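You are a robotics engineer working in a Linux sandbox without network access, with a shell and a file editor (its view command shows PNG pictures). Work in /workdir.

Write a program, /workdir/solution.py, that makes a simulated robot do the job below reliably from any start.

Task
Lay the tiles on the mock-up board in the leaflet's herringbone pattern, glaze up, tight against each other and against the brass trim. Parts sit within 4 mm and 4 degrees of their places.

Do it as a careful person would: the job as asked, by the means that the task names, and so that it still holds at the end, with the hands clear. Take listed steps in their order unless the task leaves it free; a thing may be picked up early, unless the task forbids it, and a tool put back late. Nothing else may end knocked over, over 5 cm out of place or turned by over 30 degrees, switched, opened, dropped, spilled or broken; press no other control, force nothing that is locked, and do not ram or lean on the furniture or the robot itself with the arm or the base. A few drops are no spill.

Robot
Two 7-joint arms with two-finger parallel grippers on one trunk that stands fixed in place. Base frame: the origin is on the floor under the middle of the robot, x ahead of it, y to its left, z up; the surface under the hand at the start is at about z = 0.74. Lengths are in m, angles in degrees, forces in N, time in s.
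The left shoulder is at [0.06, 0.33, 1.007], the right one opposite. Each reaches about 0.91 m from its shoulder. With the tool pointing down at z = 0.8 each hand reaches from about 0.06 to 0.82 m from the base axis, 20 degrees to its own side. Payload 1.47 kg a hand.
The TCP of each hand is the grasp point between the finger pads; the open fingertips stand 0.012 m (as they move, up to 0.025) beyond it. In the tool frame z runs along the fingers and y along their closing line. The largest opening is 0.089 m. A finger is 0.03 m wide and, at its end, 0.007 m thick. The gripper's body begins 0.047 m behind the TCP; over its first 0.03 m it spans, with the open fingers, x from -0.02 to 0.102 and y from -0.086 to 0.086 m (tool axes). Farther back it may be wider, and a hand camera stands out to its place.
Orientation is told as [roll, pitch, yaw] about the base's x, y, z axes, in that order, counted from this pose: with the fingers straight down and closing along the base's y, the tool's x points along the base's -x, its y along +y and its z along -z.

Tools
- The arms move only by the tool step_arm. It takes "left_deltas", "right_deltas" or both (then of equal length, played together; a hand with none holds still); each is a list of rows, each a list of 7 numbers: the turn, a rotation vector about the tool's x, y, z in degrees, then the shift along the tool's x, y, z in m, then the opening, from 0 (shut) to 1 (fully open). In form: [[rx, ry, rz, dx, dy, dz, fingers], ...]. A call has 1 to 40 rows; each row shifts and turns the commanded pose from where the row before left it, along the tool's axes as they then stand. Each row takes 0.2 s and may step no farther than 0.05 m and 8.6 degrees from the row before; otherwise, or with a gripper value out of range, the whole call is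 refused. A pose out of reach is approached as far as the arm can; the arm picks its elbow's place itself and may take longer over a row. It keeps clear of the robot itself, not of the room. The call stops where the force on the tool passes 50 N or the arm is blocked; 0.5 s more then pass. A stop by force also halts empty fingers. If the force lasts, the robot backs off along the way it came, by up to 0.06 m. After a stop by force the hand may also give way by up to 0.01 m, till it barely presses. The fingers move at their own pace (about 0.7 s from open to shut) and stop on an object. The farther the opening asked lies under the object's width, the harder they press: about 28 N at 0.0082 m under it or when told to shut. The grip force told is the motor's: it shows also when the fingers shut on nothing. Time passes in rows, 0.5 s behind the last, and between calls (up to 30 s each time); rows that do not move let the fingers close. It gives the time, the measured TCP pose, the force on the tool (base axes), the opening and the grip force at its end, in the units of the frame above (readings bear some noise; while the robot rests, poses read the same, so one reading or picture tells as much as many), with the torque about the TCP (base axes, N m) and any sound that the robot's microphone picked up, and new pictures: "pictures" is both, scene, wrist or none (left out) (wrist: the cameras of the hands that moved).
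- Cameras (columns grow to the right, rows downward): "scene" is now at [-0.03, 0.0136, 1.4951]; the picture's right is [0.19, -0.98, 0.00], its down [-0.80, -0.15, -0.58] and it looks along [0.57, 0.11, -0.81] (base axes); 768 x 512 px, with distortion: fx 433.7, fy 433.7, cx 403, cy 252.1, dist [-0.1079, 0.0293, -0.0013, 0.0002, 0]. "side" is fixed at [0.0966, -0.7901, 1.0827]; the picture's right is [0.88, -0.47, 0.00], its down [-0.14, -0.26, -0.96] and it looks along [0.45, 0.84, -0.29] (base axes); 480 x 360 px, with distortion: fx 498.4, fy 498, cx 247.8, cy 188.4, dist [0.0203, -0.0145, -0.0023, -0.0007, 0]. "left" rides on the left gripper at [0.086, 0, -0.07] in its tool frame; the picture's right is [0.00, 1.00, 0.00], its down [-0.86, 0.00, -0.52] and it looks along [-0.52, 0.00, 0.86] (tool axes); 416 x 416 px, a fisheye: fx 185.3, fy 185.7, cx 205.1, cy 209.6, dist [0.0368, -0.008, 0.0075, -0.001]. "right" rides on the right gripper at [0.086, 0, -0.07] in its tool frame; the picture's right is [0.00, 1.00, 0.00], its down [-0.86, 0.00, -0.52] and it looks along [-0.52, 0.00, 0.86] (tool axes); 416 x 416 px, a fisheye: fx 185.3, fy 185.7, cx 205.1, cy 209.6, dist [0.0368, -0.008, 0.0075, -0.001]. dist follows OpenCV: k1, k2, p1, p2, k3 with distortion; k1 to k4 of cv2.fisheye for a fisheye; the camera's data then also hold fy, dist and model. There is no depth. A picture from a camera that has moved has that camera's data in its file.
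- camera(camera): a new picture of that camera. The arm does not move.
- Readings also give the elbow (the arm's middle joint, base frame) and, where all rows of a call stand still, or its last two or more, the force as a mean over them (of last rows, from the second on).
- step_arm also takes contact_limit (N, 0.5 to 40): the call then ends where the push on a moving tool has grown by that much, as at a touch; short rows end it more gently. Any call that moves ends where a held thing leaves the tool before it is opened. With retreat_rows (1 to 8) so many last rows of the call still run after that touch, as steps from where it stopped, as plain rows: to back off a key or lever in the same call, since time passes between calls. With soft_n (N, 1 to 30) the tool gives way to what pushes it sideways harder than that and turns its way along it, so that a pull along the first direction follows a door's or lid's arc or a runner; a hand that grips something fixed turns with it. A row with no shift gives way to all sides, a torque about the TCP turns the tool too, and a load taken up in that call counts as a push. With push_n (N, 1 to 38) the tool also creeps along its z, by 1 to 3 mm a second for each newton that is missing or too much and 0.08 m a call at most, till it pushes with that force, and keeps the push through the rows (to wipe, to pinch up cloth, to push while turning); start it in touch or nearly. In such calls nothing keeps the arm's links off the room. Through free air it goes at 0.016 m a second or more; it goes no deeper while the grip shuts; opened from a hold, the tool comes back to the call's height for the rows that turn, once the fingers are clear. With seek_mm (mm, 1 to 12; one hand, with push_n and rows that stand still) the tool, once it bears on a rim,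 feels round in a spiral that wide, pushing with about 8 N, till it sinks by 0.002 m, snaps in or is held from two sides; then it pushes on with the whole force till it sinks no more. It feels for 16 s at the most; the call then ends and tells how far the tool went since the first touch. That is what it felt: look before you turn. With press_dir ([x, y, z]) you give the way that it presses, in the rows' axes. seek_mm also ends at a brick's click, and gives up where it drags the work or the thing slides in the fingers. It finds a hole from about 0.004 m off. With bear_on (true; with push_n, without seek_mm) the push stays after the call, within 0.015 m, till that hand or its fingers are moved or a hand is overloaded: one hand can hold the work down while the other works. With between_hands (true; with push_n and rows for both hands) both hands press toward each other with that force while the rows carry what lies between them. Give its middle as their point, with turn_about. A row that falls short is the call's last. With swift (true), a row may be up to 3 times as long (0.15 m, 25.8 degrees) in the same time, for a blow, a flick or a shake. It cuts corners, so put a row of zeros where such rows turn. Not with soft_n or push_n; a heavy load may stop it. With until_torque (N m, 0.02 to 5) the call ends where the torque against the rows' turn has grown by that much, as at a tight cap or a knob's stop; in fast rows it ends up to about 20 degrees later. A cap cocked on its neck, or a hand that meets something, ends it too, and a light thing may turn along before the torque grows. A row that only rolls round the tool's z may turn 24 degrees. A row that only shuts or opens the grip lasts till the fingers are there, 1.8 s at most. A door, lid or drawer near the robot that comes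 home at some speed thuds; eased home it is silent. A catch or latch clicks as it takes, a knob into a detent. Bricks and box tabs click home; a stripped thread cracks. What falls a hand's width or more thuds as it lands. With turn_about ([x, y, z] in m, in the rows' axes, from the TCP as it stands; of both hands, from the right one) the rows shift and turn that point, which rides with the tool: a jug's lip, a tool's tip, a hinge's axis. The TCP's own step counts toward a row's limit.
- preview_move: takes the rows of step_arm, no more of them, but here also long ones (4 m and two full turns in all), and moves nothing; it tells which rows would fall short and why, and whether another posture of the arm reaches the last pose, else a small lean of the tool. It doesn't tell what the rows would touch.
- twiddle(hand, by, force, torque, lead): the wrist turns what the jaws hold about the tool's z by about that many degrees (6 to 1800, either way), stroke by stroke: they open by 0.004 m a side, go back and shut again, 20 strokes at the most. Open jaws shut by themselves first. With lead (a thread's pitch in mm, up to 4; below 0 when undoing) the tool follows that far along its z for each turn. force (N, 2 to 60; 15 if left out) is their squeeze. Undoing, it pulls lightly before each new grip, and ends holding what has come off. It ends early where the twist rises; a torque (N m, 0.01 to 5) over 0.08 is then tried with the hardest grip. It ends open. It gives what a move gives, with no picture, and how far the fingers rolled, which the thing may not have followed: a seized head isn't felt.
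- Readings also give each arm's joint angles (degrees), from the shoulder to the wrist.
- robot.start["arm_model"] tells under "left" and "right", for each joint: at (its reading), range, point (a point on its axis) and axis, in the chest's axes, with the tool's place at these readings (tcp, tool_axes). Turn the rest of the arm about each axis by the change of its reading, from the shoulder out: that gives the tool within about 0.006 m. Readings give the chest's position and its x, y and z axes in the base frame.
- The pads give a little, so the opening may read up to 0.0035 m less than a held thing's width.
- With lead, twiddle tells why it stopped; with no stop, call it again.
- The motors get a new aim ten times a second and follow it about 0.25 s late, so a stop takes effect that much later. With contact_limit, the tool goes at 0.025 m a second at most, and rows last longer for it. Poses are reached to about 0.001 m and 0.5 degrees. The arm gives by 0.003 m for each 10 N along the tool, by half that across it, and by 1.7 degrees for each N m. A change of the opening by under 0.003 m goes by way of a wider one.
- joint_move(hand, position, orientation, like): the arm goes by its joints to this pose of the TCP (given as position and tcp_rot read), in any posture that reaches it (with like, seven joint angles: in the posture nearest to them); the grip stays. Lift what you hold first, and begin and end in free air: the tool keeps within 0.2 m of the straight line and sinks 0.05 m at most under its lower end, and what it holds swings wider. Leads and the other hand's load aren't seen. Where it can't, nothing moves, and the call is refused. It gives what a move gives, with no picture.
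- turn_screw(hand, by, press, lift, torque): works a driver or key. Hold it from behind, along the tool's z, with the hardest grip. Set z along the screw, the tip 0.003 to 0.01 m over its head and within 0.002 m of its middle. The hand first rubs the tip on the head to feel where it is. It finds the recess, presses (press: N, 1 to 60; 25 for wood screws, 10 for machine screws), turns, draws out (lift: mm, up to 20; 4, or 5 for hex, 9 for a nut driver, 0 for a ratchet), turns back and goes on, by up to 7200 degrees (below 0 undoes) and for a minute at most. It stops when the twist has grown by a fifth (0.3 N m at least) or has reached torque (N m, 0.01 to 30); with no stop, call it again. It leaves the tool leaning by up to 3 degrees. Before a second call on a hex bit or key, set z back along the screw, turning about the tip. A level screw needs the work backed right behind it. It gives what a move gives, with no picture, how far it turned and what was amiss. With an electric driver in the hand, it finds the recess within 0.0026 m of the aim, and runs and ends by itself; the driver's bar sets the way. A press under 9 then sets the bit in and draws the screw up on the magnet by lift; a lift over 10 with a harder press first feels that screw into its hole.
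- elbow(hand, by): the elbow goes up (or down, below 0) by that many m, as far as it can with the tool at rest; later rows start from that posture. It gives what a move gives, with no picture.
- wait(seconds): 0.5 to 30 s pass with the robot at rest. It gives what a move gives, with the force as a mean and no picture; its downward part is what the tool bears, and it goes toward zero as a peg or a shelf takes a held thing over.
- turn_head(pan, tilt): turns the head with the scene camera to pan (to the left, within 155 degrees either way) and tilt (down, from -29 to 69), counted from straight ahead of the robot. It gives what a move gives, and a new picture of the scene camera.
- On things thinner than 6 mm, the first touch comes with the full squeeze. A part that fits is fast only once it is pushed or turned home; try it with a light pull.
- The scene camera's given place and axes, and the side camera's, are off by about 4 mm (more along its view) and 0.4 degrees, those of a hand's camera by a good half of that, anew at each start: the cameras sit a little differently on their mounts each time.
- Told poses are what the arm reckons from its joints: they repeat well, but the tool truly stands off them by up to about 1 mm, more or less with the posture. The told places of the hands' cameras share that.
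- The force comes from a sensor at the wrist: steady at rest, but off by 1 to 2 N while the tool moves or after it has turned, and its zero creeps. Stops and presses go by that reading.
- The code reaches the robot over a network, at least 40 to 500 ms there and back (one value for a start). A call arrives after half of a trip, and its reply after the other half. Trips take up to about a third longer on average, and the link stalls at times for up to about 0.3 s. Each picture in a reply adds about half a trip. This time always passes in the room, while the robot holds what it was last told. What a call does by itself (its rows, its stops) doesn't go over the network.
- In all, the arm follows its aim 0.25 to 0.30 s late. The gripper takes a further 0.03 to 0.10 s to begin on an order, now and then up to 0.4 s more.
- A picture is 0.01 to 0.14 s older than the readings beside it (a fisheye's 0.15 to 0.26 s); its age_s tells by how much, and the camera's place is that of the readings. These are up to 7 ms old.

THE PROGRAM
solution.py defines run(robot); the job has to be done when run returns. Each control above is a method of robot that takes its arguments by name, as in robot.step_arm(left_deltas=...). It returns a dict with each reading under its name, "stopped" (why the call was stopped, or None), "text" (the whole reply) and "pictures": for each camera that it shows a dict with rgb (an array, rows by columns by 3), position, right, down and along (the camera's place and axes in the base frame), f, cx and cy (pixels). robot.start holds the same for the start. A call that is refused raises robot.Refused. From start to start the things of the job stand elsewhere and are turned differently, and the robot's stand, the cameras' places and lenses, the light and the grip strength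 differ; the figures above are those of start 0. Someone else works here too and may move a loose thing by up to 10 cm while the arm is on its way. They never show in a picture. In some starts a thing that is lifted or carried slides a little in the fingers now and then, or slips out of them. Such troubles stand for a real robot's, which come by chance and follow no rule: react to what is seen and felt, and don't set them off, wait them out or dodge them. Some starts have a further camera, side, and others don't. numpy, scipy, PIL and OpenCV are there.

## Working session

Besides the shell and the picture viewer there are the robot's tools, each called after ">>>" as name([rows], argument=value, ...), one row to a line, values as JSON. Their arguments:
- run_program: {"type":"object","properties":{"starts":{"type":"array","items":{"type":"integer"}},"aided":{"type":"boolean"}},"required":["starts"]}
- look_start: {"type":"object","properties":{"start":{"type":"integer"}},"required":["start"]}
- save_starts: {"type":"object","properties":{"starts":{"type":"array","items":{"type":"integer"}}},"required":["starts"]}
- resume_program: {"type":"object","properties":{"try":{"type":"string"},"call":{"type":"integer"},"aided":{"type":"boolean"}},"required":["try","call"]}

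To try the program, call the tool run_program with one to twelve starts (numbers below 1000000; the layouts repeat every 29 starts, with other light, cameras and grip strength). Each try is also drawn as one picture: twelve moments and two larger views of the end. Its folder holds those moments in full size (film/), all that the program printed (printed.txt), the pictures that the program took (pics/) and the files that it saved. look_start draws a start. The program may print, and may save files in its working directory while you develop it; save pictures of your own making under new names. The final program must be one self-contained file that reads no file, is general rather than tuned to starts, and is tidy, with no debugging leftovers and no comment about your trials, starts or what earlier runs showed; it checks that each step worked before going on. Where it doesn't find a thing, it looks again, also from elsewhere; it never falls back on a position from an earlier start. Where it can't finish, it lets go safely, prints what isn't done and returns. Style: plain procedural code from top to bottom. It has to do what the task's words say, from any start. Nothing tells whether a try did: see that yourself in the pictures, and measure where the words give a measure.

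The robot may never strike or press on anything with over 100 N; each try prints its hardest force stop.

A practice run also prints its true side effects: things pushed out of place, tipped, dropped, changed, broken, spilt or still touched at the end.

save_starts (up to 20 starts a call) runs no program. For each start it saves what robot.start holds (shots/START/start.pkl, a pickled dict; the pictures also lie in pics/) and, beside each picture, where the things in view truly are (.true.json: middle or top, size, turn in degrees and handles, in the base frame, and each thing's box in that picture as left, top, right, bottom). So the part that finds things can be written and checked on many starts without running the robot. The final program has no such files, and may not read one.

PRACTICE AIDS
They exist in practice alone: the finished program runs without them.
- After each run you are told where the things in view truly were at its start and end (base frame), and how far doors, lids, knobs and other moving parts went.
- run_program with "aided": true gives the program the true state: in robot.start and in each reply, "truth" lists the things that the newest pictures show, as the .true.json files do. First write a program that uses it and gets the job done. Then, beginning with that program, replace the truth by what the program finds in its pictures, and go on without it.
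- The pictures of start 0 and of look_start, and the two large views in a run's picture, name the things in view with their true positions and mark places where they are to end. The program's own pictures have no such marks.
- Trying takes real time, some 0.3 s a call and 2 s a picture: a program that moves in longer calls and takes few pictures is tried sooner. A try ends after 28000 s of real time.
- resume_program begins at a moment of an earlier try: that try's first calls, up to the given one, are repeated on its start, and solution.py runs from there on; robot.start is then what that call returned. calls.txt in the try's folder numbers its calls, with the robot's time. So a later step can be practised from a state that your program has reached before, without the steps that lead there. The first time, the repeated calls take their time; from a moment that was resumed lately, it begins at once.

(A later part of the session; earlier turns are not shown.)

```bash
cd /workdir; cat dev/p5_job.py
```

```text
# ---------------------------------------------------------------- handling a tile

def replace_tile(job, old, new):
    """Keep track of a tile that was seen from close by or was moved; new is None if it is gone."""
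    job.loose = [tile for tile in job.loose if tile is not old]
    if new is not None:
        job.loose.append(new)
        job.at_work_on = new
    return new


def views_from_above(job, point, height=0.12, hand=None, twists=(-100, 0, 100)):
    """A hand camera's views from over the point, or from as near to that as the hand gets, one for each twist."""
    hand = hand or min(HANDS, key=lambda name: norm(point - job.shoulder[name]) - 0.08 * (name == job.working))
    employ(job, hand)
    job.opening[hand] = FULL_OPENING
    outward = (point - job.shoulder[hand]) * [1, 1, 0]
    sweep = gripper_points(FULL_OPENING, FULL_OPENING)
    views = []
    for twist in sorted(twists, reverse=bool(wrist(job, hand, job.aim[hand]).twist > 0)):
        for distance in np.arange(np.clip(norm(outward) - 0.02, 0.3, 0.68), 0.25, -0.02):
            position = np.append((job.shoulder[hand] + distance * unit(outward))[:2], job.board[2, 3] + height)
            pose = tool_pose(job, hand, position, -UP, twist)
            if is_clear(job.leaflet, shifted(pose, -0.04 * UP), sweep):
                break
        views.append(travel(job, hand, pose, look=True))
    return views


def inspect(job, view, tile):
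    """Measure the tile in the view or, if it does not lie as expected, from three sides."""
    found = confirm_tile(job, view, tile) or measure_tile(job, views_from_above(job, tile.pose[:3, 3]), tile)
    replace_tile(job, tile, found)
    if found is None:
        raise Setback(f"the {tile.name} is not where it was")
    return found


def hover_pose(job, plan):
    return raised(job, shifted(plan.pose, HOVER * UP), 0.045)


def pick_up(job, tile, plan):
    hand, normal = plan.hand, tile.pose[:3, 2]
    job.opening[hand] = plan.opening
    travel(job, hand, hover_pose(job, plan), *(shifted(plan.pose, d * normal) for d in (0.04, 0.014)), step=0.025)
    went, _ = feel(job, hand, -normal, 0.014, 0)
    if went < 0.0115:
        raise Setback(f"a finger met something beside the {tile.name}")
    for opening in (TOUCH_OPENING, GRIP_OPENING):  # lightly first: shut on nothing, the tips would reach the table
        set_fingers(job, hand, opening)
        if not holds_tile(job, hand):
            set_fingers(job, hand, opening)
        if not holds_tile(job, hand):
            set_fingers(job, hand, plan.opening)
            raise Setback(f"the fingers did not close on the {tile.name}")


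def set_down(job, tile, plan, view):
    """Lower the held tile on to its spot, allowing for how it sits in the fingers, and let go once it bears."""
    hand = plan.hand
    held = measured_pose(job, hand) @ inv(plan.hold)
    seen, agreement = fit_rectangle([view], held, tile.face, (16, 8, 4), (0, 2, 4))
    slide = (seen[:3, 3] - held[:3, 3]) * [1, 1, 0]
    if agreement > 0.6 and norm(slide) > 0.003:
        travel(job, hand, shifted(job.aim[hand], -slide), step=0.01)
    depth = held[2, 3] - plan.spot[2, 3]
    sag = np.clip(lowest_corner(moved(tile, held)) - lowest_corner(moved(tile, seen)), 0, 0.012)
    feel(job, hand, -UP, depth - sag, sag + 0.006, limit=4.0)
    set_fingers(job, hand, RELEASE_OPENING)


def find_dropped(job, hand, tile):
    """Look under the hand for a tile that has left the fingers; it may have landed either side up."""
    below = levelled(measured_pose(job, hand) @ frame([0, 0, fingertip(SIDE)]), job.table + THICKNESS)
    travel(job, hand, raised(job, job.aim[hand]), step=0.02)
    views = views_from_above(job, below[:3, 3], hand=hand)
    for colour in sorted({tile.colour, "upturned"}):
        replace_tile(job, tile, measure_tile(job, views, make_tile(colour, tile.size[0], below)))
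    job.at_work_on = tile


def transfer(job, tile, plan):
    """Pick the tile up, move it just clear of all that lies about and set it down on the plan's spot."""
    hand = plan.hand
    pick_up(job, tile, plan)
    replace_tile(job, tile, None)
    clearance = CARRY_CLEARANCE + max(0, lowest_corner(tile) - job.board[2, 3] - THICKNESS)
    goals = [raised(job, pose, clearance + end[2, 3] - lowest_corner(moved(tile, end)))
             for pose, end in ((job.aim[hand], tile.pose), (plan.spot @ plan.hold, plan.spot))]
    try:
        view = travel(job, hand, *goals, step=0.025, look=True)
    except Setback:
        if holds_tile(job, hand):
            raise
    if not holds_tile(job, hand):
        find_dropped(job, hand, tile)
        raise Setback(f"the {tile.name} slipped out of the fingers")
    set_down(job, tile, plan, view)


def withdraw(job, hand):
    """Lift the fingers off a tile that was set down, and give the hand camera's view of it."""
    start = job.aim[hand]
    return travel(job, hand, shifted(start, 0.012 * UP), raised(job, start, 0.05), step=0.025, look=True)


def carry(job, tile, plan):
    """Take the tile to the plan's spot. Gives the tile as it is then seen to lie."""
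    transfer(job, tile, plan)
    return inspect(job, withdraw(job, plan.hand), moved(tile, plan.spot))


def turn_over(job, tile, plan):
    """Stand an upturned tile on its end, take it anew from its glazed side and lay it down. Gives it as then seen."""
    hand, down = plan.hand, plan.down
    transfer(job, tile, plan)
    set_fingers(job, hand, FULL_OPENING)
    over = (tile.size[0] / 2 + 0.035) * UP
    travel(job, hand, shifted(job.aim[hand], over), shifted(down.pose, over), step=0.02)
    transfer(job, moved(tile, down.pose @ inv(down.hold)), down)
    view = withdraw(job, hand)
    green, white = (make_tile(colour, tile.size[0], down.spot) for colour in ("green", "white"))
    return inspect(job, view, green if shows(job, view, green) else white)


def drag(job, tile, plan):
    """Draw the tile along with the fingertips pressed lightly on its top. Gives it as it is then seen to lie."""
    hand = plan.hand
    job.opening[hand] = plan.opening
    travel(job, hand, hover_pose(job, plan), shifted(plan.pose, 0.012 * UP), step=0.02)
    if not feel(job, hand, -UP, 0.012, 0.006, limit=3.5)[1]:
        raise Setback(f"the fingertips did not find the {tile.name}")
    start = job.aim[hand]
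    marks = np.linspace(0, 1, 2 + int(norm(plan.shift) / 0.0065))
    play(job, hand, [start] * 3 + [shifted(start, mark * plan.shift) for mark in marks],
         push_n=6, press_dir=(-UP @ start[:3, :3]).tolist())
    job.aim[hand] = measured_pose(job, hand)
    replace_tile(job, tile, None)
    return inspect(job, travel(job, hand, raised(job, job.aim[hand]), step=0.02, look=True), moved(tile, plan.spot))


def push(job, tile, place, axis):
    """Push the tile along one of the board's axes till it is felt to stop. Tells whether it got to its place."""
    plan = plan_push(job, tile, place, axis)
    if plan is None:
        raise Setback(f"no hand gets behind the {tile.name}")
    hand = plan.hand
    approach = [] if hand == job.working else [raised(job, plan.pose)]
    employ(job, hand)
    job.opening[hand] = 0.0
    travel(job, hand, *approach, shifted(plan.pose, 0.025 * UP), shifted(plan.pose, 0.012 * UP), step=0.03)
    if feel(job, hand, -UP, 0.012, 0)[0] < 0.009:
        raise Setback(f"the fingers met something behind the {tile.name}")
    left = plan.distance
    for _ in range(3):
        went, touched = feel(job, hand, plan.direction, left, PUSH_BEYOND, limit=6.0)
        left -= went
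        if left < 0.0005:
            break
    job.in_doubt |= not touched
    back = shifted(job.aim[hand], -0.004 * plan.direction)
    travel(job, hand, back, shifted(back, 0.025 * UP), step=0.015)
    return touched and left < 0.003


def seat(job, tile, place):
    """Push the tile into the corner that the trims and its neighbours form, till it is seen to sit there."""
    for tolerance in (SNUG, SNUG, FAIR, FAIR):
        if sits_in(job, tile, place, tolerance):
            replace_tile(job, tile, None)
            job.laid += 1
            return
        if not lies_before(job, tile, place):
            break
        gap = misfit(job, tile, place)[0]
        for axis in np.argsort(-gap[:2]):
            if not push(job, tile, place, axis):
                break
            gap[axis] = 0
            tile = replace_tile(job, tile, moved(tile, shifted(place.pose, -job.board[:3, :2] @ gap[:2])))
        hand = job.working
        job.opening[hand] = FULL_OPENING
        tile = inspect(job, travel(job, hand, raised(job, job.aim[hand], 0.075), step=0.02, look=True), tile)
    raise Setback(f"the {tile.name} did not go home")


def handle(job, tile, place):
    """Bring the tile into the place, by way of other spots if need be; without a place, out of the way."""
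    job.at_work_on = tile
    for step in range(10):
        if lies_before(job, tile, place) and setbacks_at(job, tile) < 2:
            if step > 0:
                seat(job, tile, place)
                return
            tile = inspect(job, views_from_above(job, tile.pose[:3, 3], twists=(0,))[0], tile)
            continue
        plan = plan_for(job, tile, place)
        if plan is None:
            raise Setback(f"no hand gets at the {tile.name}")
        if step > 0 and plan.hand == job.working:
            tile = plan.action(job, tile, plan)
            if place is None:
                return
        else:
            employ(job, plan.hand)
            job.opening[plan.hand] = plan.opening
            tile = inspect(job, travel(job, plan.hand, hover_pose(job, plan), look=True), tile)
    raise Setback(f"the {tile.name} is getting no nearer to its place")


# ---------------------------------------------------------------- the job

def begin(robot):
    start = robot.start
    job = SimpleNamespace(
        robot=robot, reply=start, aim={}, opening={}, shoulder={}, working=None,
        mounts={camera: np.eye(4) for camera in ("scene", *HANDS)},
        table=ROUGH_TABLE_HEIGHT, bare=np.ones(MAP_SHAPE, bool), hidden=np.zeros(MAP_SHAPE, bool),
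        leaflet=np.zeros(MAP_SHAPE, np.float32),
        board=None, located=False, places=[], laid=0, in_doubt=False, loose=[],
        at_work_on=None, setbacks=[], fresh_starts=0)
    for hand in HANDS:
        job.shoulder[hand] = np.add(start["chest position"], start["arm_model"][hand]["point"][0])
        job.opening[hand] = FULL_OPENING
        job.aim[hand] = measured_pose(job, hand)
    return job


def head_view(job, pan_by=0, tilt_by=0):
    pan, down = job.robot.start["head pan, tilt"]
    reply = job.robot.turn_head(pan=pan + pan_by, tilt=min(down + tilt_by, 68))
    return make_view(job, "scene", reply["pictures"]["scene"])


def locate_board(job):
    """Find the board with the head, then measure it with both hands' cameras and take its height by touch."""
    park(job)
    for hand in HANDS:
        settle_arm(job, hand)
    for turn in HEAD_TURNS:
        view = head_view(job, *turn)
        job.board = spot_board(job, view)
        if job.board is not None:
            break
    else:
        raise Setback("the mock-up board is nowhere to be seen")
    chart_table(job, view)
    sightings = [(view, job.board)]
    middle = job.board[:3, 3]
    for hand in sorted(HANDS, key=lambda name: -norm(middle - job.shoulder[name])):
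        for view in views_from_above(job, middle, 0.19, hand, (-90, 0, 90)):
            board = spot_board(job, view)
            if board is not None and apart(board, job.board) < 0.04:
                sightings.append((view, board))
    if len(sightings) < 3:
        raise Setback("the hand cameras do not make out the board")
    calibrate(job, sightings, (0, 1, 2, 5))
    point = transform(job.board, [-0.04, 0.06 * np.sign(job.shoulder[hand][1]), fingertip(0) + 0.015])
    job.opening[hand] = 0.0
    travel(job, hand, tool_pose(job, hand, point, -UP, wrist(job, hand, job.aim[hand]).twist))
    went, touched = feel(job, hand, -UP, 0.012, 0.02, limit=3.5)
    if not touched:
        raise Setback("the fingers do not find the board")
    job.board[2, 3] += 0.015 - went
    calibrate(job, sightings, (0, 1, 5))
    job.located = True


def survey(job):
    """With both arms out of the way, see which tiles lie where."""
    park(job)
    view = head_view(job)
    chart_table(job, view)
    take_stock(job, view, job.board[:3, 3], 1.4)
    job.in_doubt |= bool(strays(job)) or not all(shows(job, view, place) for place in job.places[:job.laid])


def tip_over(job, point):
    """Pass the shut fingers slowly over the point, above all that lies flat, so that a tile on its edge lies down."""
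    hand = min(HANDS, key=lambda name: norm(point - job.shoulder[name]))
    outward = unit((point - job.board[:3, 3]) * [1, 1, 0])
    direction = transform(frame(yaw=(0, 60, -60)[job.fresh_starts % 3]), outward)
    start = raised(job, tool_pose(job, hand, point - 0.07 * direction, -UP, 0), 0.007)
    sweep = gripper_points(0, 0)
    if all(in_reach(job, hand, pose) and is_clear(job.leaflet, pose, sweep)
           for pose in (start, shifted(start, 0.09 * direction))):
        employ(job, hand)
        job.opening[hand] = 0.0
        travel(job, hand, shifted(start, 0.09 * UP))
        if not feel(job, hand, -UP, 0.09, 0)[1]:
            feel(job, hand, direction, 0.09, 0)
        travel(job, hand, shifted(job.aim[hand], 0.09 * UP), step=0.02)


def search(job, place):
    """Look from elsewhere for a tile to go on with: with the head turned, then with the hands' cameras."""
    for turn in HEAD_TURNS[1:]:
        take_stock(job, head_view(job, *turn), job.board[:3, 3], 1.6)
        choice = choose(job, place)
        if choice is not None:
            return choice
    standing = spot_standing(job, head_view(job))
    if standing is not None:
        tip_over(job, standing)
    for aside, ahead in product((0.35, 0, -0.35), (-0.25, 0.05)):
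        point = transform(job.board, [ahead, aside, 0])
        take_stock(job, views_from_above(job, point, 0.22, twists=(0,))[0], point, 0.6)
        choice = choose(job, place)
        if choice is not None:
            return choice
    raise Setback("no tile to go on with is in sight and within reach")


def laid_tile(job, views, place):
    """The tile in or about the place, or None. Joints between like tiles are faint, so its glaze alone will do."""
    tile = moved(place, fit_rectangle(views, place.pose, place.face, (6, 4, 3))[0])
    riding = moved(place, fit_rectangle(views, tile.pose, place.face, (7, 4, 3), range(6))[0])
    if tilt(riding.pose) > 9 and support(job, views, riding) > support(job, views, tile) + 0.2:
        return riding
    glazed = np.any([glazes(job, view, face_points(tile))[1][tile.colour] for view in views], axis=0)
    return tile if glazed.mean() > 0.92 or support(job, views, tile) > 0.5 else None


def review(job):
    """Check the laid tiles from above and push back what has crept out. Tells whether all sat in their places.

    If a tile is missing or rides on a neighbour, it counts as loose again, and so do those laid after it.
    """
    overviews = views_from_above(job, job.board[:3, 3], 0.17)
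    sound = True
    for index, place in enumerate(job.places[:job.laid]):
        tile = laid_tile(job, overviews, place)
        if tile is None or not sits_in(job, tile, place, SNUG):
            tile = laid_tile(job, views_from_above(job, place.pose[:3, 3]), place)
        if tile is None or tilt(tile.pose) > 1:
            undone = [tile, *job.places[index + 1:job.laid]]
            job.loose += [moved(each, each.pose) for each in undone if each is not None]
            job.laid = index
            raise Setback(f"a laid {place.name} has left its place")
        sound &= sits_in(job, tile, place, FAIR)
        for axis in (0, 1):
            if not sits_in(job, tile, place, SNUG) and plan_push(job, tile, place, axis) is not None:
                push(job, tile, place, axis)
    job.in_doubt = False
    return sound


def advance(job):
    """Do the next thing that the job needs. Tells whether the job is done."""
    job.at_work_on = None
    if not job.located:
        locate_board(job)
    survey(job)
    place = job.places[job.laid] if job.laid < len(PATTERN) else None
    if place is None and not strays(job):
        if not review(job):
            raise Setback("the pattern is not tight")
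        return True
    if job.in_doubt and job.laid > 0 and not strays(job):
        review(job)
    handle(job, *(choose(job, place) or search(job, place)))
    return False


def run(robot):
    job = begin(robot)
    done = False
    while not done and job.fresh_starts <= MOST_FRESH_STARTS and job.reply["time_s"] < MOST_SECONDS:
        try:
            done = advance(job)
        except (Setback, robot.Refused) as setback:
            print(f"Setback: {setback}")
            if job.at_work_on is None:  # no tile is to blame, so all of them get another chance
                job.setbacks = []
                job.fresh_starts += 1
            else:
                job.setbacks.append(job.at_work_on)
    try:
        park(job)
    except (Setback, robot.Refused) as setback:
        print(f"The hands may not be clear: {setback}")
    if done:
        print(f"All {len(PATTERN)} tiles are laid and checked.")
    else:
        print(f"Not done: {len(PATTERN) - job.laid} of {len(PATTERN)} tiles are not laid; the rest may not be tight.")
```

```bash
cd /workdir; cat dev/p2_vision.py
```

```text
# ---------------------------------------------------------------- pictures

def project(view, points, mount=None):
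    """The pixels at which points of the base frame show; mount stands in for the camera's known offset."""
    lens, k = view.lens, view.lens["dist"]
    camera = view.told @ (view.mount if mount is None else mount)
    x, y, z = np.moveaxis((points - camera[:3, 3]) @ camera[:3, :3], -1, 0)
    if lens["model"] == "fisheye":
        radius = np.hypot(x, y) + 1e-12
        slant = np.arctan2(radius, z)
        scale = slant * np.polyval([k[3], k[2], k[1], k[0], 1], slant ** 2) / radius
        u, v = x * scale, y * scale
    else:
        z = np.maximum(z, 0.55 * np.hypot(x, y))
        x, y = x / z, y / z
        r2 = x * x + y * y
        scale = np.polyval([k[4], k[1], k[0], 1], r2)
        u = x * scale + 2 * k[2] * x * y + k[3] * (r2 + 2 * x * x)
        v = y * scale + 2 * k[3] * x * y + k[2] * (r2 + 2 * y * y)
    return np.stack([lens["f"] * u + lens["cx"], lens["fy"] * v + lens["cy"]], axis=-1)


def sample(view, pixels):
    grid = np.float32(pixels).reshape(len(pixels), -1, 2)
    return cv2.remap(view.image, grid, None, cv2.INTER_LINEAR).reshape(*pixels.shape[:-1], 3)


def colours_at(view, points):
    return sample(view, project(view, points))


def tones(colours):
    """Lightness, redness and yellowness on a log scale, on which exposure and colour cast are mere offsets."""
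    red, green, blue = np.moveaxis(np.log(np.maximum(colours, 0) + 8), -1, 0)
    return np.stack([(red + green + blue) / 3, red - green, green - blue], axis=-1)


def materials(view, colours):
    """What the colours are likely to be, judged against the table's colour in the same picture."""
    light, red, yellow = np.moveaxis(tones(colours) - view.table_tone, -1, 0)
    full_red, full_green, full_blue = np.moveaxis(colours > BURNT_OUT_LEVEL, -1, 0)
    green = (red < np.where(full_green, -0.27, -0.37)) & (light > -0.9) & ~full_red
    burnt_out = full_green & full_blue & ~green
    return SimpleNamespace(
        light=light, green=green, burnt_out=burnt_out,
        dark=colours.max(axis=-1) < 0.5 * np.exp(view.table_tone[0]),
        table=(abs(red) < 0.1) & (abs(yellow) < 0.12) & (abs(light) < 0.6) & ~full_blue,
        pale=(~green & (red < -0.11) & (yellow < 0.1) & (light > 0.15)) | burnt_out,
        biscuit=(abs(red + yellow + 0.21) < 0.08) & (abs(red + 0.14) < 0.06) & (light > 0.2) & ~full_blue,
        brass=(yellow > 0.25) & (light > -0.6))


def make_view(job, camera, picture):
    """The picture, brightened if it is dim, with its camera's pose and the table's colour in it."""
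    told = frame(picture["position"])
    told[:3, :3] = np.column_stack([picture["right"], picture["down"], picture["along"]])
    image = cv2.GaussianBlur(np.float32(picture["rgb"]), (0, 0), 0.7)
    if camera in HANDS:
        image[round(picture["cy"] + 0.6 * picture["f"]):] = 0  # the gripper's own body
    view = SimpleNamespace(camera=camera, lens=picture, told=told, mount=job.mounts[camera], image=image)
    axis = unit(told[:3, 2] - 0.2 * UP)
    aim = told[:3, 3] + axis * (job.table - told[2, 3]) / axis[2]
    points = (aim + lattice((0.6, 0.7), 0.015)).reshape(-1, 3)
    colours = colours_at(view, points)
    shown = colours.max(axis=1) > 0.15 * colours.max()
    bare = shown & look_up(job.bare, points)
    table = colours[bare if bare.sum() > 50 else shown]
    gain = max(1.0, LEAST_TABLE_LEVEL / np.median(table))
    view.image *= gain
    view.table_tone = np.median(tones(gain * table), axis=0)
    return view


def trace_rim(view, pose, size, span):
    """Where the picture shows a rectangle's rim, and how well all four sides lie on edges as it is, from 0 to 1.

    A tile's rim is the innermost edge within span pixels. The board's is a strong edge, along the trims the outermost.
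    """
    is_board = size == BOARD_SIZE
    ends = corners(size)
    sides = [np.linspace(a, b, round(np.sqrt(norm(b - a)) * 60))[1:-1] for a, b in zip(ends, np.roll(ends, -1, 0))]
    points, side = np.vstack(sides), np.repeat(range(4), [len(side) for side in sides])
    ahead = unit(np.roll(ends, -1, 0) - ends)[side]
    pixels = project(view, transform(pose, points))
    along = unit(project(view, transform(pose, points + 0.001 * ahead)) - pixels)
    outward = along[:, ::-1] * [-1, 1]
    offsets = np.arange(-span - 1, span + 1.1, 0.5)
    across = pixels[:, None] + offsets[:, None] * outward[:, None]
    profile = np.mean([sample(view, across + k * along[:, None]) for k in (-1, 0, 1)], axis=0)
    slope = norm(profile[:, 2:] - profile[:, :-2], axis=2)
    before, here, after = slope[:, :-2], slope[:, 1:-1], slope[:, 2:]
    least = np.maximum(7, (0.45 if is_board else 0.2) * here.max(axis=1, keepdims=True))
    peaks = (here >= before) & (here > after) & (here > least)
    trimmed = is_board & np.isin(side, (0, 3))
    first = range(len(points)), np.where(trimmed, -1 - peaks[:, ::-1].argmax(axis=1), peaks.argmax(axis=1))
    bend = np.maximum(2 * here[first] - before[first] - after[first], 1e-6)
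    offset = offsets[2:-2][first[1]] + 0.25 * (after[first] - before[first]) / bend
    hidden = materials(view, profile[:, 0]).dark
    seen = peaks.any(axis=1) & ~hidden
    marks = np.where(hidden, 0.5, np.max(peaks * np.exp(-(offsets[2:-2] / 1.8) ** 2), axis=1))
    by_side = np.bincount(side, marks) / np.bincount(side)
    return SimpleNamespace(points=points[seen], outward=outward[seen], agreement=(by_side.mean() + by_side.min()) / 2,
                           pixels=(pixels + offset[:, None] * outward)[seen])


def rim_errors(view, pose, rim, mount=None):
    return np.sum((project(view, transform(pose, rim.points), mount) - rim.pixels) * rim.outward, axis=1)


def nudge(values, free=range(6)):
    """A small change of pose from millimetres and degrees; free tells which of the six are given."""
    change = np.zeros(6)
    change[list(free)] = values
    return frame(change[:3] / 1000, *change[3:])


def fit_rectangle(views, pose, size, spans, free=(0, 1, 5)):
    """The pose that lays the rectangle on the pictures' edges, and how well these then agree."""
    def errors(x):
        return np.concatenate([0.03 * x, *(rim_errors(view, pose @ nudge(x, free), rim) for view, rim in rims)])

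    for span in spans:
        rims = [(view, trace_rim(view, pose, size, span)) for view in views]
        fit = least_squares(errors, np.zeros(len(free)), loss="cauchy", f_scale=span / 3, max_nfev=12, ftol=1e-3)
        pose = pose @ nudge(fit.x, free)
    return pose, np.median([trace_rim(view, pose, size, 3).agreement for view in views])


# ---------------------------------------------------------------- finding the board

def board_rim(view, board):
    pose = fit_rectangle([view], board, BOARD_SIZE, (5, 3), range(6))[0]
    return trace_rim(view, pose, BOARD_SIZE, 2)


def spot_board(job, view):
    """The pose of the pale board with brass along two edges, or None."""
    cell = 2 * CELL
    x, y, _ = np.moveaxis(lattice(BOARD_SIZE, cell, 0.019), -1, 0)
    inside = np.float32((abs(x) < BOARD_SIZE[0] / 2) & (abs(y) < BOARD_SIZE[1] / 2))
    beyond = np.maximum(x - FIELD_SIZE[0] / 2, y - FIELD_SIZE[1] / 2)
    trims = np.float32((beyond > -0.004) & (beyond < 0.02)) * inside
    face = inside / inside.sum() - 0.5 * (1 - inside) / (1 - inside).sum()
    area = lattice((1.0, 1.4), cell)
    best, board = 0.7, None
    for yaw in range(-44, 45, 2):
        points = transform(frame([0.6, 0, job.table + BOARD_THICKNESS], yaw=yaw), area)
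        seen = materials(view, colours_at(view, points))
        brass = cv2.matchTemplate(np.float32(seen.brass), trims / trims.sum(), cv2.TM_CCORR)
        score = (brass + cv2.matchTemplate(np.float32(seen.pale | seen.brass), face, cv2.TM_CCORR)) * (brass > 0.1)
        row, column = np.unravel_index(score.argmax(), score.shape)
        if score[row, column] > best:
            best = score[row, column]
            board = frame(points[row + face.shape[0] // 2, column + face.shape[1] // 2], yaw=yaw)
    if board is None:
        return None
    board = fit_rectangle([view], board, BOARD_SIZE, (6, 4))[0]
    return board if board_rim(view, board).agreement > 0.5 else None


def calibrate(job, sightings, free):
    """Fit the board's pose and the cameras' offsets on their mounts to all sightings of the board's rim.

    Each sighting may also be off by about a millimetre on its own, as the arm's told poses are.
    """
    cameras = sorted({view.camera for view, _ in sightings})
    spread = np.concatenate([np.multiply([4, 4, 6, 0.4, 0.4, 0.4], 0.6 if c in HANDS else 1) for c in cameras])
    rims = [(view, board_rim(view, board)) for view, board in sightings]
    ends = np.cumsum([len(spread), 3 * len(rims), len(free)])

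    def unpack(x):
        offsets, slips, change = np.split(x, ends[:2])
        mounts = dict(zip(cameras, map(nudge, offsets.reshape(-1, 6))))
        return job.board @ nudge(change, free), mounts, slips.reshape(-1, 3), offsets / spread

    def errors(x):
        board, mounts, slips, offsets = unpack(x)
        seen = [rim_errors(view, shifted(board, slip / 1000), rim, mounts[view.camera])
                for (view, rim), slip in zip(rims, slips)]
        return np.concatenate([*seen, *slips, offsets])

    job.board, mounts, _, _ = unpack(least_squares(errors, np.zeros(ends[-1]), loss="soft_l1").x)
    job.mounts.update(mounts)
    job.table = job.board[2, 3] - BOARD_THICKNESS
    job.places = pattern_places(job.board)


def chart_table(job, view):
    """Note where the table is bare, what the leaflet behind the board hides, and the wedge that it fills."""
    points = map_points(job.table)
    job.bare = cv2.medianBlur(np.uint8(materials(view, colours_at(view, points)).table), 5) > 0
    card = frame(pitch=-LEAFLET_SLOPE) @ frame([LEAFLET_SIZE[0] / 2, 0, 0])
    probes = lattice(LEAFLET_SIZE, 0.02, 0.01)[:8].reshape(-1, 3)
    beyond = np.max(abs(probes[:, :2]) - np.divide(LEAFLET_SIZE, 2), axis=1)
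    probes, outside = probes[beyond > -0.02], beyond[beyond > -0.02] > 0
    feet = transform(job.board, lattice((0.3, 0.6), 0.01) + [0.27, 0, -BOARD_THICKNESS]).reshape(-1, 1, 3)
    best, foot = 0.6, None
    for yaw in heading(job.board) + np.arange(-24, 25, 3):
        seen = materials(view, colours_at(view, feet + transform(frame(yaw=yaw) @ card, probes)))
        score = seen.table[:, outside].mean(axis=1) + (0.5 * seen.pale - seen.table)[:, ~outside].mean(axis=1)
        if score.max() > best:
            best, foot = score.max(), frame(feet[score.argmax(), 0], yaw=yaw)
    if foot is not None:
        outline = along_sight(view, transform(foot @ card, corners(LEAFLET_SIZE)), job.table)
        job.hidden = paint(np.zeros(MAP_SHAPE, np.uint8), outline, 1) > 0
        depth, aside, _ = np.moveaxis(transform(inv(foot), points), -1, 0)
        within = (depth > -0.015) & (abs(aside) < LEAFLET_SIZE[1] / 2 + 0.02)
        job.leaflet = np.float32(within * (job.table + np.minimum(0.04 + 2 * depth, 0.3)))


# ---------------------------------------------------------------- finding tiles

def along_sight(view, points, height):
    """The points at that height which show in the same pixels as the given ones."""
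    eye = (view.told @ view.mount)[:3, 3]
    return eye + (points - eye) * ((height - eye[2]) / (points[..., 2:] - eye[2]))


def by_shoulder(job, view, points):
    """Whether the picture may have one of the robot's own white shoulders in front of the points."""
    return np.any([norm(along_sight(view, points, shoulder[2]) - shoulder, axis=-1) < 0.21
                   for shoulder in job.shoulder.values()], axis=0)


def glazes(job, view, points):
    """The colours at the points, and whether either glaze or a tile's back shows there."""
    colours = colours_at(view, points)
    seen = materials(view, colours)
    spots = transform(job.board, lattice(BOARD_SIZE, 0.01, -0.006))
    board = materials(view, colours_at(view, spots))
    bare = board.pale & (look_up(height_map(job), spots) < job.board[2, 3] + 0.003)
    board_light = np.median(board.light[bare]) if bare.sum() > 20 else 0.5
    before_board = over_board(job, along_sight(view, points, job.board[2, 3]), 0.004)
    bright = seen.light > np.where(before_board, board_light + 0.13, 0.35)
    white = (seen.pale & bright & ~seen.biscuit) | seen.burnt_out
    return colours, {"green": seen.green, "white": white, "upturned": seen.biscuit}


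def shows(job, view, tile):
    """Whether the picture has the tile's glaze where its pose puts it. Glare may whiten much of a green one."""
    colours, glaze = glazes(job, view, face_points(tile))
    if materials(view, colours).table.mean() > 0.3:
        return False
    green, white, back = (mask.mean() for mask in glaze.values())
    if tile.colour == "green":
        return green > 0.12
    return green < 0.05 and (white > 0.3 and back < 0.5 if tile.colour == "white" else back >= 0.5)


def is_gone(job, view, tile):
    """Whether the picture has bare table or board where the tile was."""
    colours, glaze = glazes(job, view, face_points(tile))
    seen = materials(view, colours)
    return np.mean(seen.table | (seen.pale & ~glaze["white"] & ~seen.biscuit)) > 0.4


def match_outlines(plane, colours, glaze, least):
    """Scores and tiles whose outline and glaze fit a square picture from above the plane's origin."""
    count = len(colours)
    middle = (count - 1) / 2
    found = []
    for yaw in range(0, 90, 5):
        turn = cv2.getRotationMatrix2D((middle, middle), -yaw, 1)
        image = cv2.warpAffine(colours, turn, (count, count))
        masks = {colour: cv2.warpAffine(np.float32(mask), turn, (count, count)) for colour, mask in glaze.items()}
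        steps = [norm(np.roll(image, 1, axis) - np.roll(image, -1, axis), axis=2) for axis in (0, 1)]
        edges = [np.clip((step - 6) / 18, 0, 1) for step in steps]
        for size in ((SIDE, SIDE), (2 * SIDE, SIDE), (SIDE, 2 * SIDE)):
            rows, columns = (int(side / CELL / 2) for side in size)
            ends, flanks = cv2.blur(edges[0], (2 * columns - 3, 1)), cv2.blur(edges[1], (1, 2 * rows - 3))
            rim = sum(np.roll(ends, s * rows, 0) + np.roll(flanks, s * columns, 1) for s in (1, -1)) / 4
            for colour, mask in masks.items():
                score = rim * cv2.blur(mask, (2 * columns - 1, 2 * rows - 1)) ** 2
                for cell in np.argwhere((score > least) & (score == cv2.dilate(score, np.ones((13, 13))))):
                    pose = plane @ frame(yaw=yaw) @ frame([*(cell - middle) * CELL, 0], yaw=90 * (columns > rows))
                    found.append((score[tuple(cell)], make_tile(colour, max(size), pose)))
    return found


def spot_tiles(job, view, middle, width):
    """Scores and loose tiles that a picture from afar may show in a square about the middle, likeliest first."""
    plane = frame([*middle[:2], job.table + THICKNESS])
    points = transform(plane, lattice((width, width), CELL))
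    colours, glaze = glazes(job, view, points)
    table = cv2.blur(np.float32(materials(view, colours).table), (61, 61)) > 0.25
    laid_height = job.board[2, 3] + THICKNESS
    lifted = along_sight(view, points, laid_height)
    workplace = (table | over_board(job, lifted)) & ~look_up(job.hidden, points)
    glaze = {colour: np.float32(mask & workplace) for colour, mask in glaze.items()}
    for place in job.places[:job.laid]:
        within = np.all(abs(transform(inv(place.pose), lifted)[..., :2]) < np.divide(place.size, 2) + 0.004, axis=-1)
        glaze[place.colour][within] *= 0.5
    matches = []
    for score, tile in match_outlines(plane, colours, glaze, 0.27):
        higher = along_sight(view, tile.pose[:3, 3], laid_height)
        if over_board(job, higher):
            tile.pose[:3, 3] = higher
        if score > 0.6 or not by_shoulder(job, view, higher):
            matches.append((score, tile))
    return sorted(matches, key=lambda match: 0.2 * setbacks_at(job, match[1]) - match[0] - 3 * match[1].size[0])


def spot_standing(job, view):
    """The middle of a small thing amid the table that is no known tile, such as a tile on its edge; or None."""
    points = map_points(job.table)
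    known = np.float32(job.bare)
    for pose, size in [(job.board, BOARD_SIZE), *((tile.pose, tile.size) for tile in workable(job))]:
        paint(known, along_sight(view, transform(pose, corners(size, 0.02)), job.table), 1)
    amid = cv2.blur(known, (81, 81)) > np.where(by_shoulder(job, view, points), 0.8, 0.7)
    odd = (known == 0) & amid & ~job.hidden & (points[..., 0] > 0.25)
    share = cv2.GaussianBlur(np.float32(odd), (0, 0), 10)
    cell = np.unravel_index(share.argmax(), MAP_SHAPE)
    return along_sight(view, points[cell], job.table + SIDE / 2) if share[cell] > 0.14 else None


def is_lacking(job, tile, found):
    """Whether the pattern needs a tile like this one besides those found. An upturned one may be of either colour."""
    have = [other.colour for other in found if other.size == tile.size and setbacks_at(job, other) < 2]
    need = [place.colour for place in job.places[job.laid:] if place.size == tile.size]
    return len(have) < len(need) and (tile.colour == "upturned" or have.count(tile.colour) < need.count(tile.colour))


def take_stock(job, view, middle, width):
    """Bring the list of loose tiles up to date with a picture from afar, with no more of a kind than are to be laid."""
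    known, fresh = [tile for tile in job.loose if not is_gone(job, view, tile)], []
    for score, tile in spot_tiles(job, view, middle, width):
        same = [other for other in known if other.colour == tile.colour and overlap(tile, other) > 0.3]
        rest = [other for other in known if not any(other is old for old in same)]
        better = all(score > 0.45 and on_table(job, other) and tile.size >= other.size for other in same)
        if better and is_lacking(job, tile, rest + fresh) and all(overlap(tile, other) <= 0.3 for other in fresh):
            known = rest
            fresh.append(moved(tile, fit_rectangle([view], tile.pose, tile.face, (2,))[0]))
    job.loose = known + fresh


def resting_pose(heights, tile, inset):
    """The lowest pose that the tile can take on what lies under it, leaving out that much of its rim."""
    level = levelled(tile.pose, 0)
    underside = transform(tile.pose, lattice(tile.size, 0.003, -inset).reshape(-1, 3) - THICKNESS * UP)
    ground = look_up(heights, underside)
    height, slope = float(ground.max()), (0, 0)
    if np.ptp(ground) > 0.002:
        terms = np.column_stack([np.ones(len(ground)), transform(inv(level), underside)[:, :2]])
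        height, *slope = linprog([1, 0, 0], -terms, -ground, bounds=[(None, None), (-1, 1), (-1, 1)]).x
    pitch, roll = np.degrees(np.arctan(slope))
    return level @ frame(height * UP, roll, -pitch) @ frame(THICKNESS * UP)


def hovering(tile, rest):
    """How high each of the tile's corners is over where it would be in the resting pose."""
    return (transform(tile.pose, corners(tile.size)) - transform(rest, corners(tile.size)))[:, 2]


def confirm_tile(job, view, expected):
    """The tile as one picture from close by shows it, if it lies flat and much as expected; else None."""
    pose, agreement = fit_rectangle([view], expected.pose, expected.face, (7, 4, 3))
    tile = moved(expected, pose)
    at_rest = max(abs(hovering(tile, resting_pose(surroundings(job, expected), tile, 0.005)))) < 0.001
    return tile if agreement > 0.62 and at_rest and tilt(pose) < 1 and shows(job, view, tile) else None


def support(job, views, tile):
    """How well most of the pictures bear the tile out, each of them allowed to be a little off."""
    return np.median([fit_rectangle([view], tile.pose, tile.face, (3,))[1] * shows(job, view, tile) for view in views])


def guess_poses(job, view, expected, radius):
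    """Rough poses, flat at one height or another, in which the picture may show the tile within the radius."""
    guesses = []
    for level in (1, 2, 3, 4):
        plane = frame([*expected.pose[:2, 3], job.table + 0.0095 * level])
        colours, glaze = glazes(job, view, transform(plane, lattice((0.14, 0.14), CELL, radius)))
        mask = np.maximum(glaze[expected.colour], 0.75 * materials(view, colours).pale)
        distinct = []
        matches = match_outlines(plane, colours, {expected.colour: mask}, 0.35)
        for _, tile in sorted(matches, key=lambda match: 3 * apart(match[1].pose, expected.pose) - match[0]):
            if (len(distinct) < 5 and tile.name == expected.name and apart(tile.pose, expected.pose) < radius
                    and all(overlap(tile, other) < 0.8 for other in distinct) and shows(job, view, tile)):
                distinct.append(tile)
        guesses += distinct
    return guesses


def measure_tile(job, views, expected):
    """The loose tile nearest the expected one in pictures from several sides, lying flat or propped up; or None."""
    heights = surroundings(job, expected)
    best, found = -np.inf, None
    for guess in [expected, *(guess for view in views for guess in guess_poses(job, view, expected, 0.11))]:
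        tile = moved(guess, fit_rectangle(views, guess.pose, guess.face, (10, 7, 4, 3), range(6))[0])
        rests = [resting_pose(heights, tile, inset) for inset in (0.005, 0.001)]
        fitting = [rest for rest in rests if max(abs(hovering(tile, rest))) < 0.0062]
        if fitting:
            tile = moved(tile, fit_rectangle(views, fitting[0], tile.face, (4, 3))[0])
        elif hovering(tile, rests[0]).mean() < 0:
            continue
        agreement = support(job, views, tile) - 0.15 * (not fitting)
        merit = agreement - 1.5 * apart(tile.pose, expected.pose)
        if agreement > 0.52 and merit > best:
            best, found = merit, tile
    return found
```

```bash
cd /workdir; cat dev/p4_plan.py; cat dev/t55.py; cat dev/ed.py; cat dev/build.sh
```

```text
# ---------------------------------------------------------------- choosing how to handle a tile

def rests_free(heights, tile, room):
    """Whether the tile would lie flat where its pose puts it, with that much room all round."""
    ground = tile.pose[2, 3] - THICKNESS
    under = look_up(heights, transform(tile.pose, corners(tile.size, -0.008)))
    around = look_up(heights, transform(tile.pose, lattice(tile.size, 0.005, room)))
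    return under.min() > ground - 0.003 and around.max() < ground + 0.003


def effort(job, hand, pose):
    """A cost for bringing that hand into that pose."""
    arm = wrist(job, hand, pose)
    return (abs(arm.twist - wrist(job, hand, job.aim[hand]).twist) / 120 + max(0, abs(arm.twist) - 120) / 30
            + max(0, arm.stretch - 0.62) / 0.01 + 3 * (job.working not in (None, hand)))


def grip_options(job, tile, heights, leans=(0, 10, -10, 20, 30, 40)):
    """The ways to grip the tile across its width, cheapest first. A hold is the tool's pose in the tile's frame."""
    depths = (0.0075,) if tilt(tile.pose) < 1 else (0.007, 0.0055, 0.004)
    sweeps = {opening: gripper_points(opening, SIDE) for opening in (0.07, 0.062, 0.056)}
    grips = []
    for turn, lean in product(symmetries(tile), leans):
        rise = FINGER_WIDTH / 2 * abs(np.sin(np.radians(lean)))
        touching = frame([0, 0, rise], pitch=-lean, yaw=turn) @ frame([0, 0, fingertip(SIDE)], roll=180)
        for hand in HANDS:
            for depth, opening in product(depths, sweeps):
                hold = shifted(touching, -depth * UP)
                pose = tile.pose @ hold
                if in_reach(job, hand, pose) and is_clear(heights, pose, sweeps[opening]):
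                    cramped = 200 * (0.07 - opening) + 1000 * (depths[0] - depth)
                    cost = effort(job, hand, pose) + abs(lean) / 10 + cramped
                    grips.append(SimpleNamespace(hand=hand, hold=hold, opening=opening, cost=cost))
                    break
    return sorted(grips, key=lambda grip: grip.cost)


def plan_carry(job, tile, heights, grips, spots):
    """The cheapest of the grips that also sets the tile down on one of the spots (cost, pose), or None."""
    sweep = gripper_points(RELEASE_OPENING, SIDE)
    turns = [frame(yaw=turn) for turn in symmetries(tile)]
    best = None
    for grip, (extra, spot), turn in product(grips, spots, turns):
        pick, put = tile.pose @ grip.hold, spot @ turn @ grip.hold
        if in_reach(job, grip.hand, put):
            cost = grip.cost + extra + effort(job, grip.hand, put) + 3 * apart(pick, put)
            if (best is None or cost < best.cost) and is_clear(heights, put, sweep):
                best = SimpleNamespace(action=carry, hand=grip.hand, pose=pick, opening=grip.opening,
                                       hold=grip.hold, spot=spot @ turn, cost=cost)
    return best


def spots_before(job, place, heights):
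    """Where to set a tile down to push it into its place: a finger's room away, or more if the arm needs it."""
    spots = []
    for ahead, aside in product(range(4), repeat=2):
        pose = shifted(place.pose, -job.board[:3, :2] @ (FINGER_ROOM + 0.014 * np.array([ahead, aside])))
        if ahead + aside < 4 and rests_free(heights, moved(place, pose), 0.008):
            spots.append((1.3 * (ahead + aside), pose))
    return spots


def plan_turn_over(job, tile, heights):
    """A way to turn an upturned tile over where it lies: up on its end, and down again from its other side; or None."""
    if tile.colour != "upturned" or not on_table(job, tile) or not rests_free(heights, tile, 0.02):
        return None
    sweep = gripper_points(FULL_OPENING, SIDE)
    on_end = frame([THICKNESS / 2, 0, tile.size[0] / 2 - THICKNESS], pitch=90)
    for grip in grip_options(job, tile, heights, leans=(50,)):
        pick = tile.pose @ grip.hold
        before, after = (frame(tile.pose[:3, 3], yaw=heading(pick) + turn) for turn in (0, 180))
        hand, hold = grip.hand, inv(before) @ pick
        poses = before @ on_end @ hold, after @ on_end @ hold, after @ hold
        if all(in_reach(job, hand, pose) and is_clear(heights, pose, sweep) for pose in poses):
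            down = SimpleNamespace(hand=hand, pose=poses[1], opening=grip.opening, hold=hold, spot=after)
            return SimpleNamespace(action=turn_over, hand=hand, pose=pick, opening=grip.opening, hold=hold,
                                   spot=before @ on_end, down=down, cost=grip.cost + effort(job, hand, poses[2]))
    return None


def plan_sequel(job, tile, heights, spots):
    """What would follow with ease once the tile lies there: turning it over, or a carry to the spots, if any."""
    if tile.colour == "upturned":
        return plan_turn_over(job, tile, heights)
    easy = [grip for grip in grip_options(job, tile, heights, leans=(0, 10, -10, 20))
            if wrist(job, grip.hand, tile.pose @ grip.hold).stretch < 0.61]
    return plan_carry(job, tile, heights, easy, spots or [(0, tile.pose)])


def plan_set_aside(job, tile, heights, grips, spots):
    """A carry to a bare part of the table, from which one of the hands gets the tile on to the spots, if any."""
    if not grips:
        return None
    room = CELL * cv2.distanceTransform(np.uint8(job.bare & (heights < job.table + 0.003)), cv2.DIST_L2, 3)
    points = (lattice((0.42, 1.32), 0.03) + [0.51, 0, job.table + THICKNESS]).reshape(-1, 3)
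    points = points[look_up(room, points) > tile.size[0] / 2 + 0.025]
    if not spots and on_table(job, tile):
        points = points[(norm(points - tile.pose[:3, 3], axis=1) > 0.15) & (points[:, 0] < 0.6)]
    goal = spots[0][1] if spots else job.board
    detour = norm(points - tile.pose[:3, 3], axis=1) + norm(points - goal[:3, 3], axis=1)
    plans = []
    for point, yaw in product(points[np.argsort(detour)], (0, 90)):
        there = moved(tile, frame(point, yaw=yaw))
        plan = plan_carry(job, tile, heights, grips[:4], [(8, there.pose)])
        sequel = plan and plan_sequel(job, there, heights, spots)
        if sequel:
            plan.cost += sequel.cost
            plans.append(plan)
        if len(plans) >= 12:
            break
    return min(plans, key=lambda plan: plan.cost, default=None)


def pressing_options(job, tile, heights):
    """Hands and poses in which the nearly shut fingers, leaning outward, just touch the tile's top; best first."""
    sweep = gripper_points(DRAG_OPENING, DRAG_OPENING)
    ends = (0,) if tile.size[0] == SIDE else (0, SIDE / 2, -SIDE / 2)
    options = []
    for hand, end, inset in product(HANDS, ends, (0, 0.01, 0.018)):
        outward = tile.pose[:3, 3] - job.shoulder[hand]
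        point = transform(tile.pose, [end, 0, 0] - inset * unit(outward @ tile.pose[:3, :3] * [1, 1, 0]))
        for lean, swing, turn in product((15, 30, 45, 55), (0, 20, -20, 40, -40), (0, 90, -90)):
            pose = (frame(point, pitch=-lean, yaw=np.degrees(np.arctan2(outward[1], outward[0])) + swing)
                    @ frame([FINGER_WIDTH / 2, 0, fingertip(DRAG_OPENING)], roll=180, yaw=turn))
            if in_reach(job, hand, pose) and is_clear(heights, pose, sweep):
                cost = lean / 30 + 100 * inset + 200 * abs(end) + abs(swing) / 15 + abs(turn) / 20
                options.append((cost + 3 * (job.working not in (None, hand)), hand, pose))
    return [option[1:] for option in sorted(options, key=lambda option: option[0])]


def plan_drag(job, tile, heights):
    """A way to draw a tile by its top to where it can be gripped, if it is too far, hemmed in or propped up."""
    presses = pressing_options(job, tile, heights)
    if not presses:
        return None
    footprint = transform(tile.pose, lattice(tile.size, 0.005, -0.001))
    ground = max(job.table, look_up(heights, footprint).min(), lowest_corner(tile) - THICKNESS)
    sweep = gripper_points(DRAG_OPENING, DRAG_OPENING)
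    shifts = []
    for bearing in range(0, 360, 20):
        direction = frame(yaw=heading(tile.pose) + bearing)[:3, 0]
        blocked = np.sum(look_up(heights, footprint) > ground + 0.005)
        for distance in np.arange(0.01, 0.22, 0.01):
            under = look_up(heights, footprint + distance * direction)
            if np.sum(under > ground + 0.005) > blocked:
                break
            blocked = np.sum(under > ground + 0.005)
            shifts.append((distance, direction, under.max()))
    for distance, direction, level in sorted(shifts, key=lambda shift: shift[0]):
        short, there = (moved(tile, levelled(shifted(tile.pose, d * direction), level + THICKNESS))
                        for d in (distance - 0.015, distance))
        near = min(norm((short.pose[:3, 3] - job.shoulder[hand])[:2]) for hand in HANDS) < 0.8
        if not (near and distance > 0.025 and rests_free(heights, there, 0.008) and grip_options(job, short, heights)
                and grip_options(job, there, heights)):
            continue
        for hand, pose in presses:
            stations = [shifted(pose, share * distance * direction) for share in (0.33, 0.67, 1)]
            if all(in_reach(job, hand, station) and is_clear(heights, station, sweep) for station in stations):
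                return SimpleNamespace(action=drag, hand=hand, pose=pose, opening=DRAG_OPENING,
                                       shift=distance * direction, spot=there.pose, cost=30 + 10 * distance)
    return None


def plan_push(job, tile, place, axis):
    """A way to push the tile home along one of the board's axes with the flat of the shut fingers, or None."""
    heights = surroundings(job, tile)
    direction = job.board[:3, axis]
    rear = (corners(tile.size) @ tile.pose[:3, :3].T @ direction).max() + 0.005
    half = (corners(place.size) @ place.pose[:3, :3].T @ direction).max()
    distance = misfit(job, tile, place)[0][axis] + rear - half
    start = levelled(shifted(tile.pose, -rear * direction), job.board[2, 3] + PUSH_HEIGHT)[:3, 3]
    sweep = gripper_points(0, 0)
    plans = []
    for sideways, ahead, turn in product((0, 10, -10, 20, -20, 30, -30), (0, 10, 20), (90, -90)):
        slope = np.radians(abs(sideways))
        bearing = min(FINGER_WIDTH, (THICKNESS - PUSH_HEIGHT) / max(np.sin(slope), 1e-6))
        offset = [0, np.sign(sideways) * (FINGER_WIDTH - bearing) / 2 * np.cos(slope),
                  FINGER_WIDTH / 2 * np.sin(slope) + max(0, 2 * FINGER_THICKNESS * np.sin(np.radians(ahead)) - 0.0015)]
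        pose = (frame(start, yaw=heading(job.board) + 90 * axis) @ frame(offset, roll=sideways) @ frame(pitch=-ahead)
                @ frame([-FINGER_THICKNESS, 0, fingertip(0)], roll=180, yaw=turn))
        for hand in HANDS:
            ends = pose, shifted(pose, max(0, distance - 0.005) * direction)
            if all(in_reach(job, hand, shifted(end, 0.01 * direction)) and is_clear(heights, end, sweep)
                   for end in ends):
                cost = effort(job, hand, ends[1]) + (sideways / 15) ** 2 + (ahead / 9) ** 2
                plans.append(SimpleNamespace(hand=hand, pose=pose, direction=direction, distance=distance, cost=cost))
    return min(plans, key=lambda plan: plan.cost, default=None)


def lies_before(job, tile, place):
    """Whether the tile lies on the board such that two pushes bring it into the place."""
    if place is None or tile.name != place.name or tilt(tile.pose) > 1:
        return False
    gap, askew = misfit(job, tile, place)
    return -0.004 < min(gap[:2]) < 0.045 and max(gap[:2]) < 0.078 and abs(gap[2]) < 0.003 and askew < 15


def sits_in(job, tile, place, tolerance):
    gap, askew = misfit(job, tile, place)
    return lies_before(job, tile, place) and max(gap[:2]) < tolerance[0] and askew < tolerance[1]


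def plan_for(job, tile, place):
    """The next thing to do with a tile that is to go to the place, or out of the way; None if there is no way."""
    heights = surroundings(job, tile)
    spots = [] if place is None else spots_before(job, place, heights)
    if any(lies_on(other, tile) for other in workable(job)) or (place is not None and not spots):
        return None
    grips = grip_options(job, tile, heights)
    if grips and setbacks_at(job, tile) > 1:
        plan = plan_drag(job, tile, heights)
        if plan is not None:
            return plan
    return (plan_turn_over(job, tile, heights) or plan_carry(job, tile, heights, grips, spots)
            or plan_set_aside(job, tile, heights, grips, spots) or plan_drag(job, tile, heights))


def workable(job):
    """The loose tiles, but for those that have come to nothing time and again."""
    return [tile for tile in job.loose if setbacks_at(job, tile) < 4]


def strays(job):
    """The loose tiles that lie on the board or lean on it."""
    return [tile for tile in workable(job) if not on_table(job, tile) and over_board(job, tile.pose[:3, 3], SIDE)]


def choose(job, place):
    """Which tile to handle next and where it is bound: one that is in the way, else one for the place; or None."""
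    wanted = [tile for tile in workable(job) if place is not None and tile.name == place.name]
    astray = strays(job)
    for tile in wanted:
        alone = len(astray) == 1 and astray[0] is tile
        if sits_in(job, tile, place, FAIR) or (alone and (lies_before(job, tile, place) or plan_for(job, tile, place))):
            return tile, place
    upturned = [tile for tile in workable(job) if tile.colour == "upturned"]
    crowding = [tile for tile in workable(job)
                if any(0 < apart(tile.pose, other.pose) < 0.16 for other in astray + wanted + upturned)]
    for tiles, goal in ((astray, None), (wanted, place), (upturned, None), (crowding, None)):
        plans = [(plan_for(job, tile, goal), tile) for tile in tiles]
        costs = [(plan.cost + 8 * setbacks_at(job, tile), tile) for plan, tile in plans if plan is not None]
        if costs:
            return min(costs, key=lambda entry: entry[0])[1], goal
    return None


exec(open('/workdir/dev/off.py').read())
def setup(run):
    fs=[f[:-4] for f in sorted(glob.glob(f'/workdir/runs/{run}/pics/*.png'),key=lambda f:int(f.split('/')[-1].split('_')[0]))]
    sc=[i for i,f in enumerate(fs) if 'scene' in f]
    job=newjob(); v=V(job,fs[sc[1]]); job.board=spot_board(job,v); chart_table(job,v); S=[(v,job.board)]
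    for f in fs[sc[1]+1:sc[2]]:
        v=V(job,f); b=spot_board(job,v)
        if b is not None: S.append((v,b))
    calibrate(job,S,(0,1,2,5)); job.board[2,3]=.758; calibrate(job,S,(0,1,5))
    job.working=None; job.aim={h:parking_pose(job,h) for h in HANDS}
    return job,{int(f.split('/')[-1].split('_')[0]):f for f in fs}
if __name__=='__main__':
    job,F=setup('032_start583402'); p=job.places[0]; t=moved(p,shifted(p.pose,[-.021,-.021,0])); ims=[]
    for n in (37,38,39,41,46):
        v=V(job,F[n]); pose,a=fit_rectangle([v],t.pose,t.face,(7,4,3)); u=moved(t,pose); r=trace_rim(v,pose,t.face,3)
        print(n,round(a,2),shows(job,v,u),(pose[:3,3]-t.pose[:3,3])*1000,rim_errors(v,pose,r).round(1)[::3])
        im=draw(v,[u],4); c=np.int32(project(v,pose[:3,3])*4)
        for q in r.pixels: cv2.circle(im,tuple(np.int32((q+.5)*4)),1,(0,255,255),-1)
        ims.append(im[c[1]-150:c[1]+150,c[0]-150:c[0]+150])
    cv2.imwrite('/workdir/pics/z.png',np.hstack(ims))
    vs=[V(job,F[n]) for n in (38,39,41)]; print(desc(measure_tile(job,vs,t)),support(job,vs,t), desc(moved(t,fit_rectangle(vs,t.pose,t.face,(10,7,4,3),range(6))[0])))
def sub(f,a,b):
    s=open(f).read(); assert s.count(a)==1,(f,a,s.count(a)); open(f,'w').write(s.replace(a,b))
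def cut(f,a,z,b):
    s=open(f).read(); i=s.index(a); j=s.index(z,i) if z else len(s); open(f,'w').write(s[:i]+b+s[j:])
p1,p2,p3,p4,p5=['/workdir/dev/'+n for n in('p1_geometry.py','p2_vision.py','p3_motion.py','p4_plan.py','p5_job.py')]
cd /workdir; cat dev/p[0-9]_*.py > solution.py; for x in "$@"; do cat dev/$x.py >> solution.py; done; python3 -c "import ast;ast.parse(open('/workdir/solution.py').read())"; date
```

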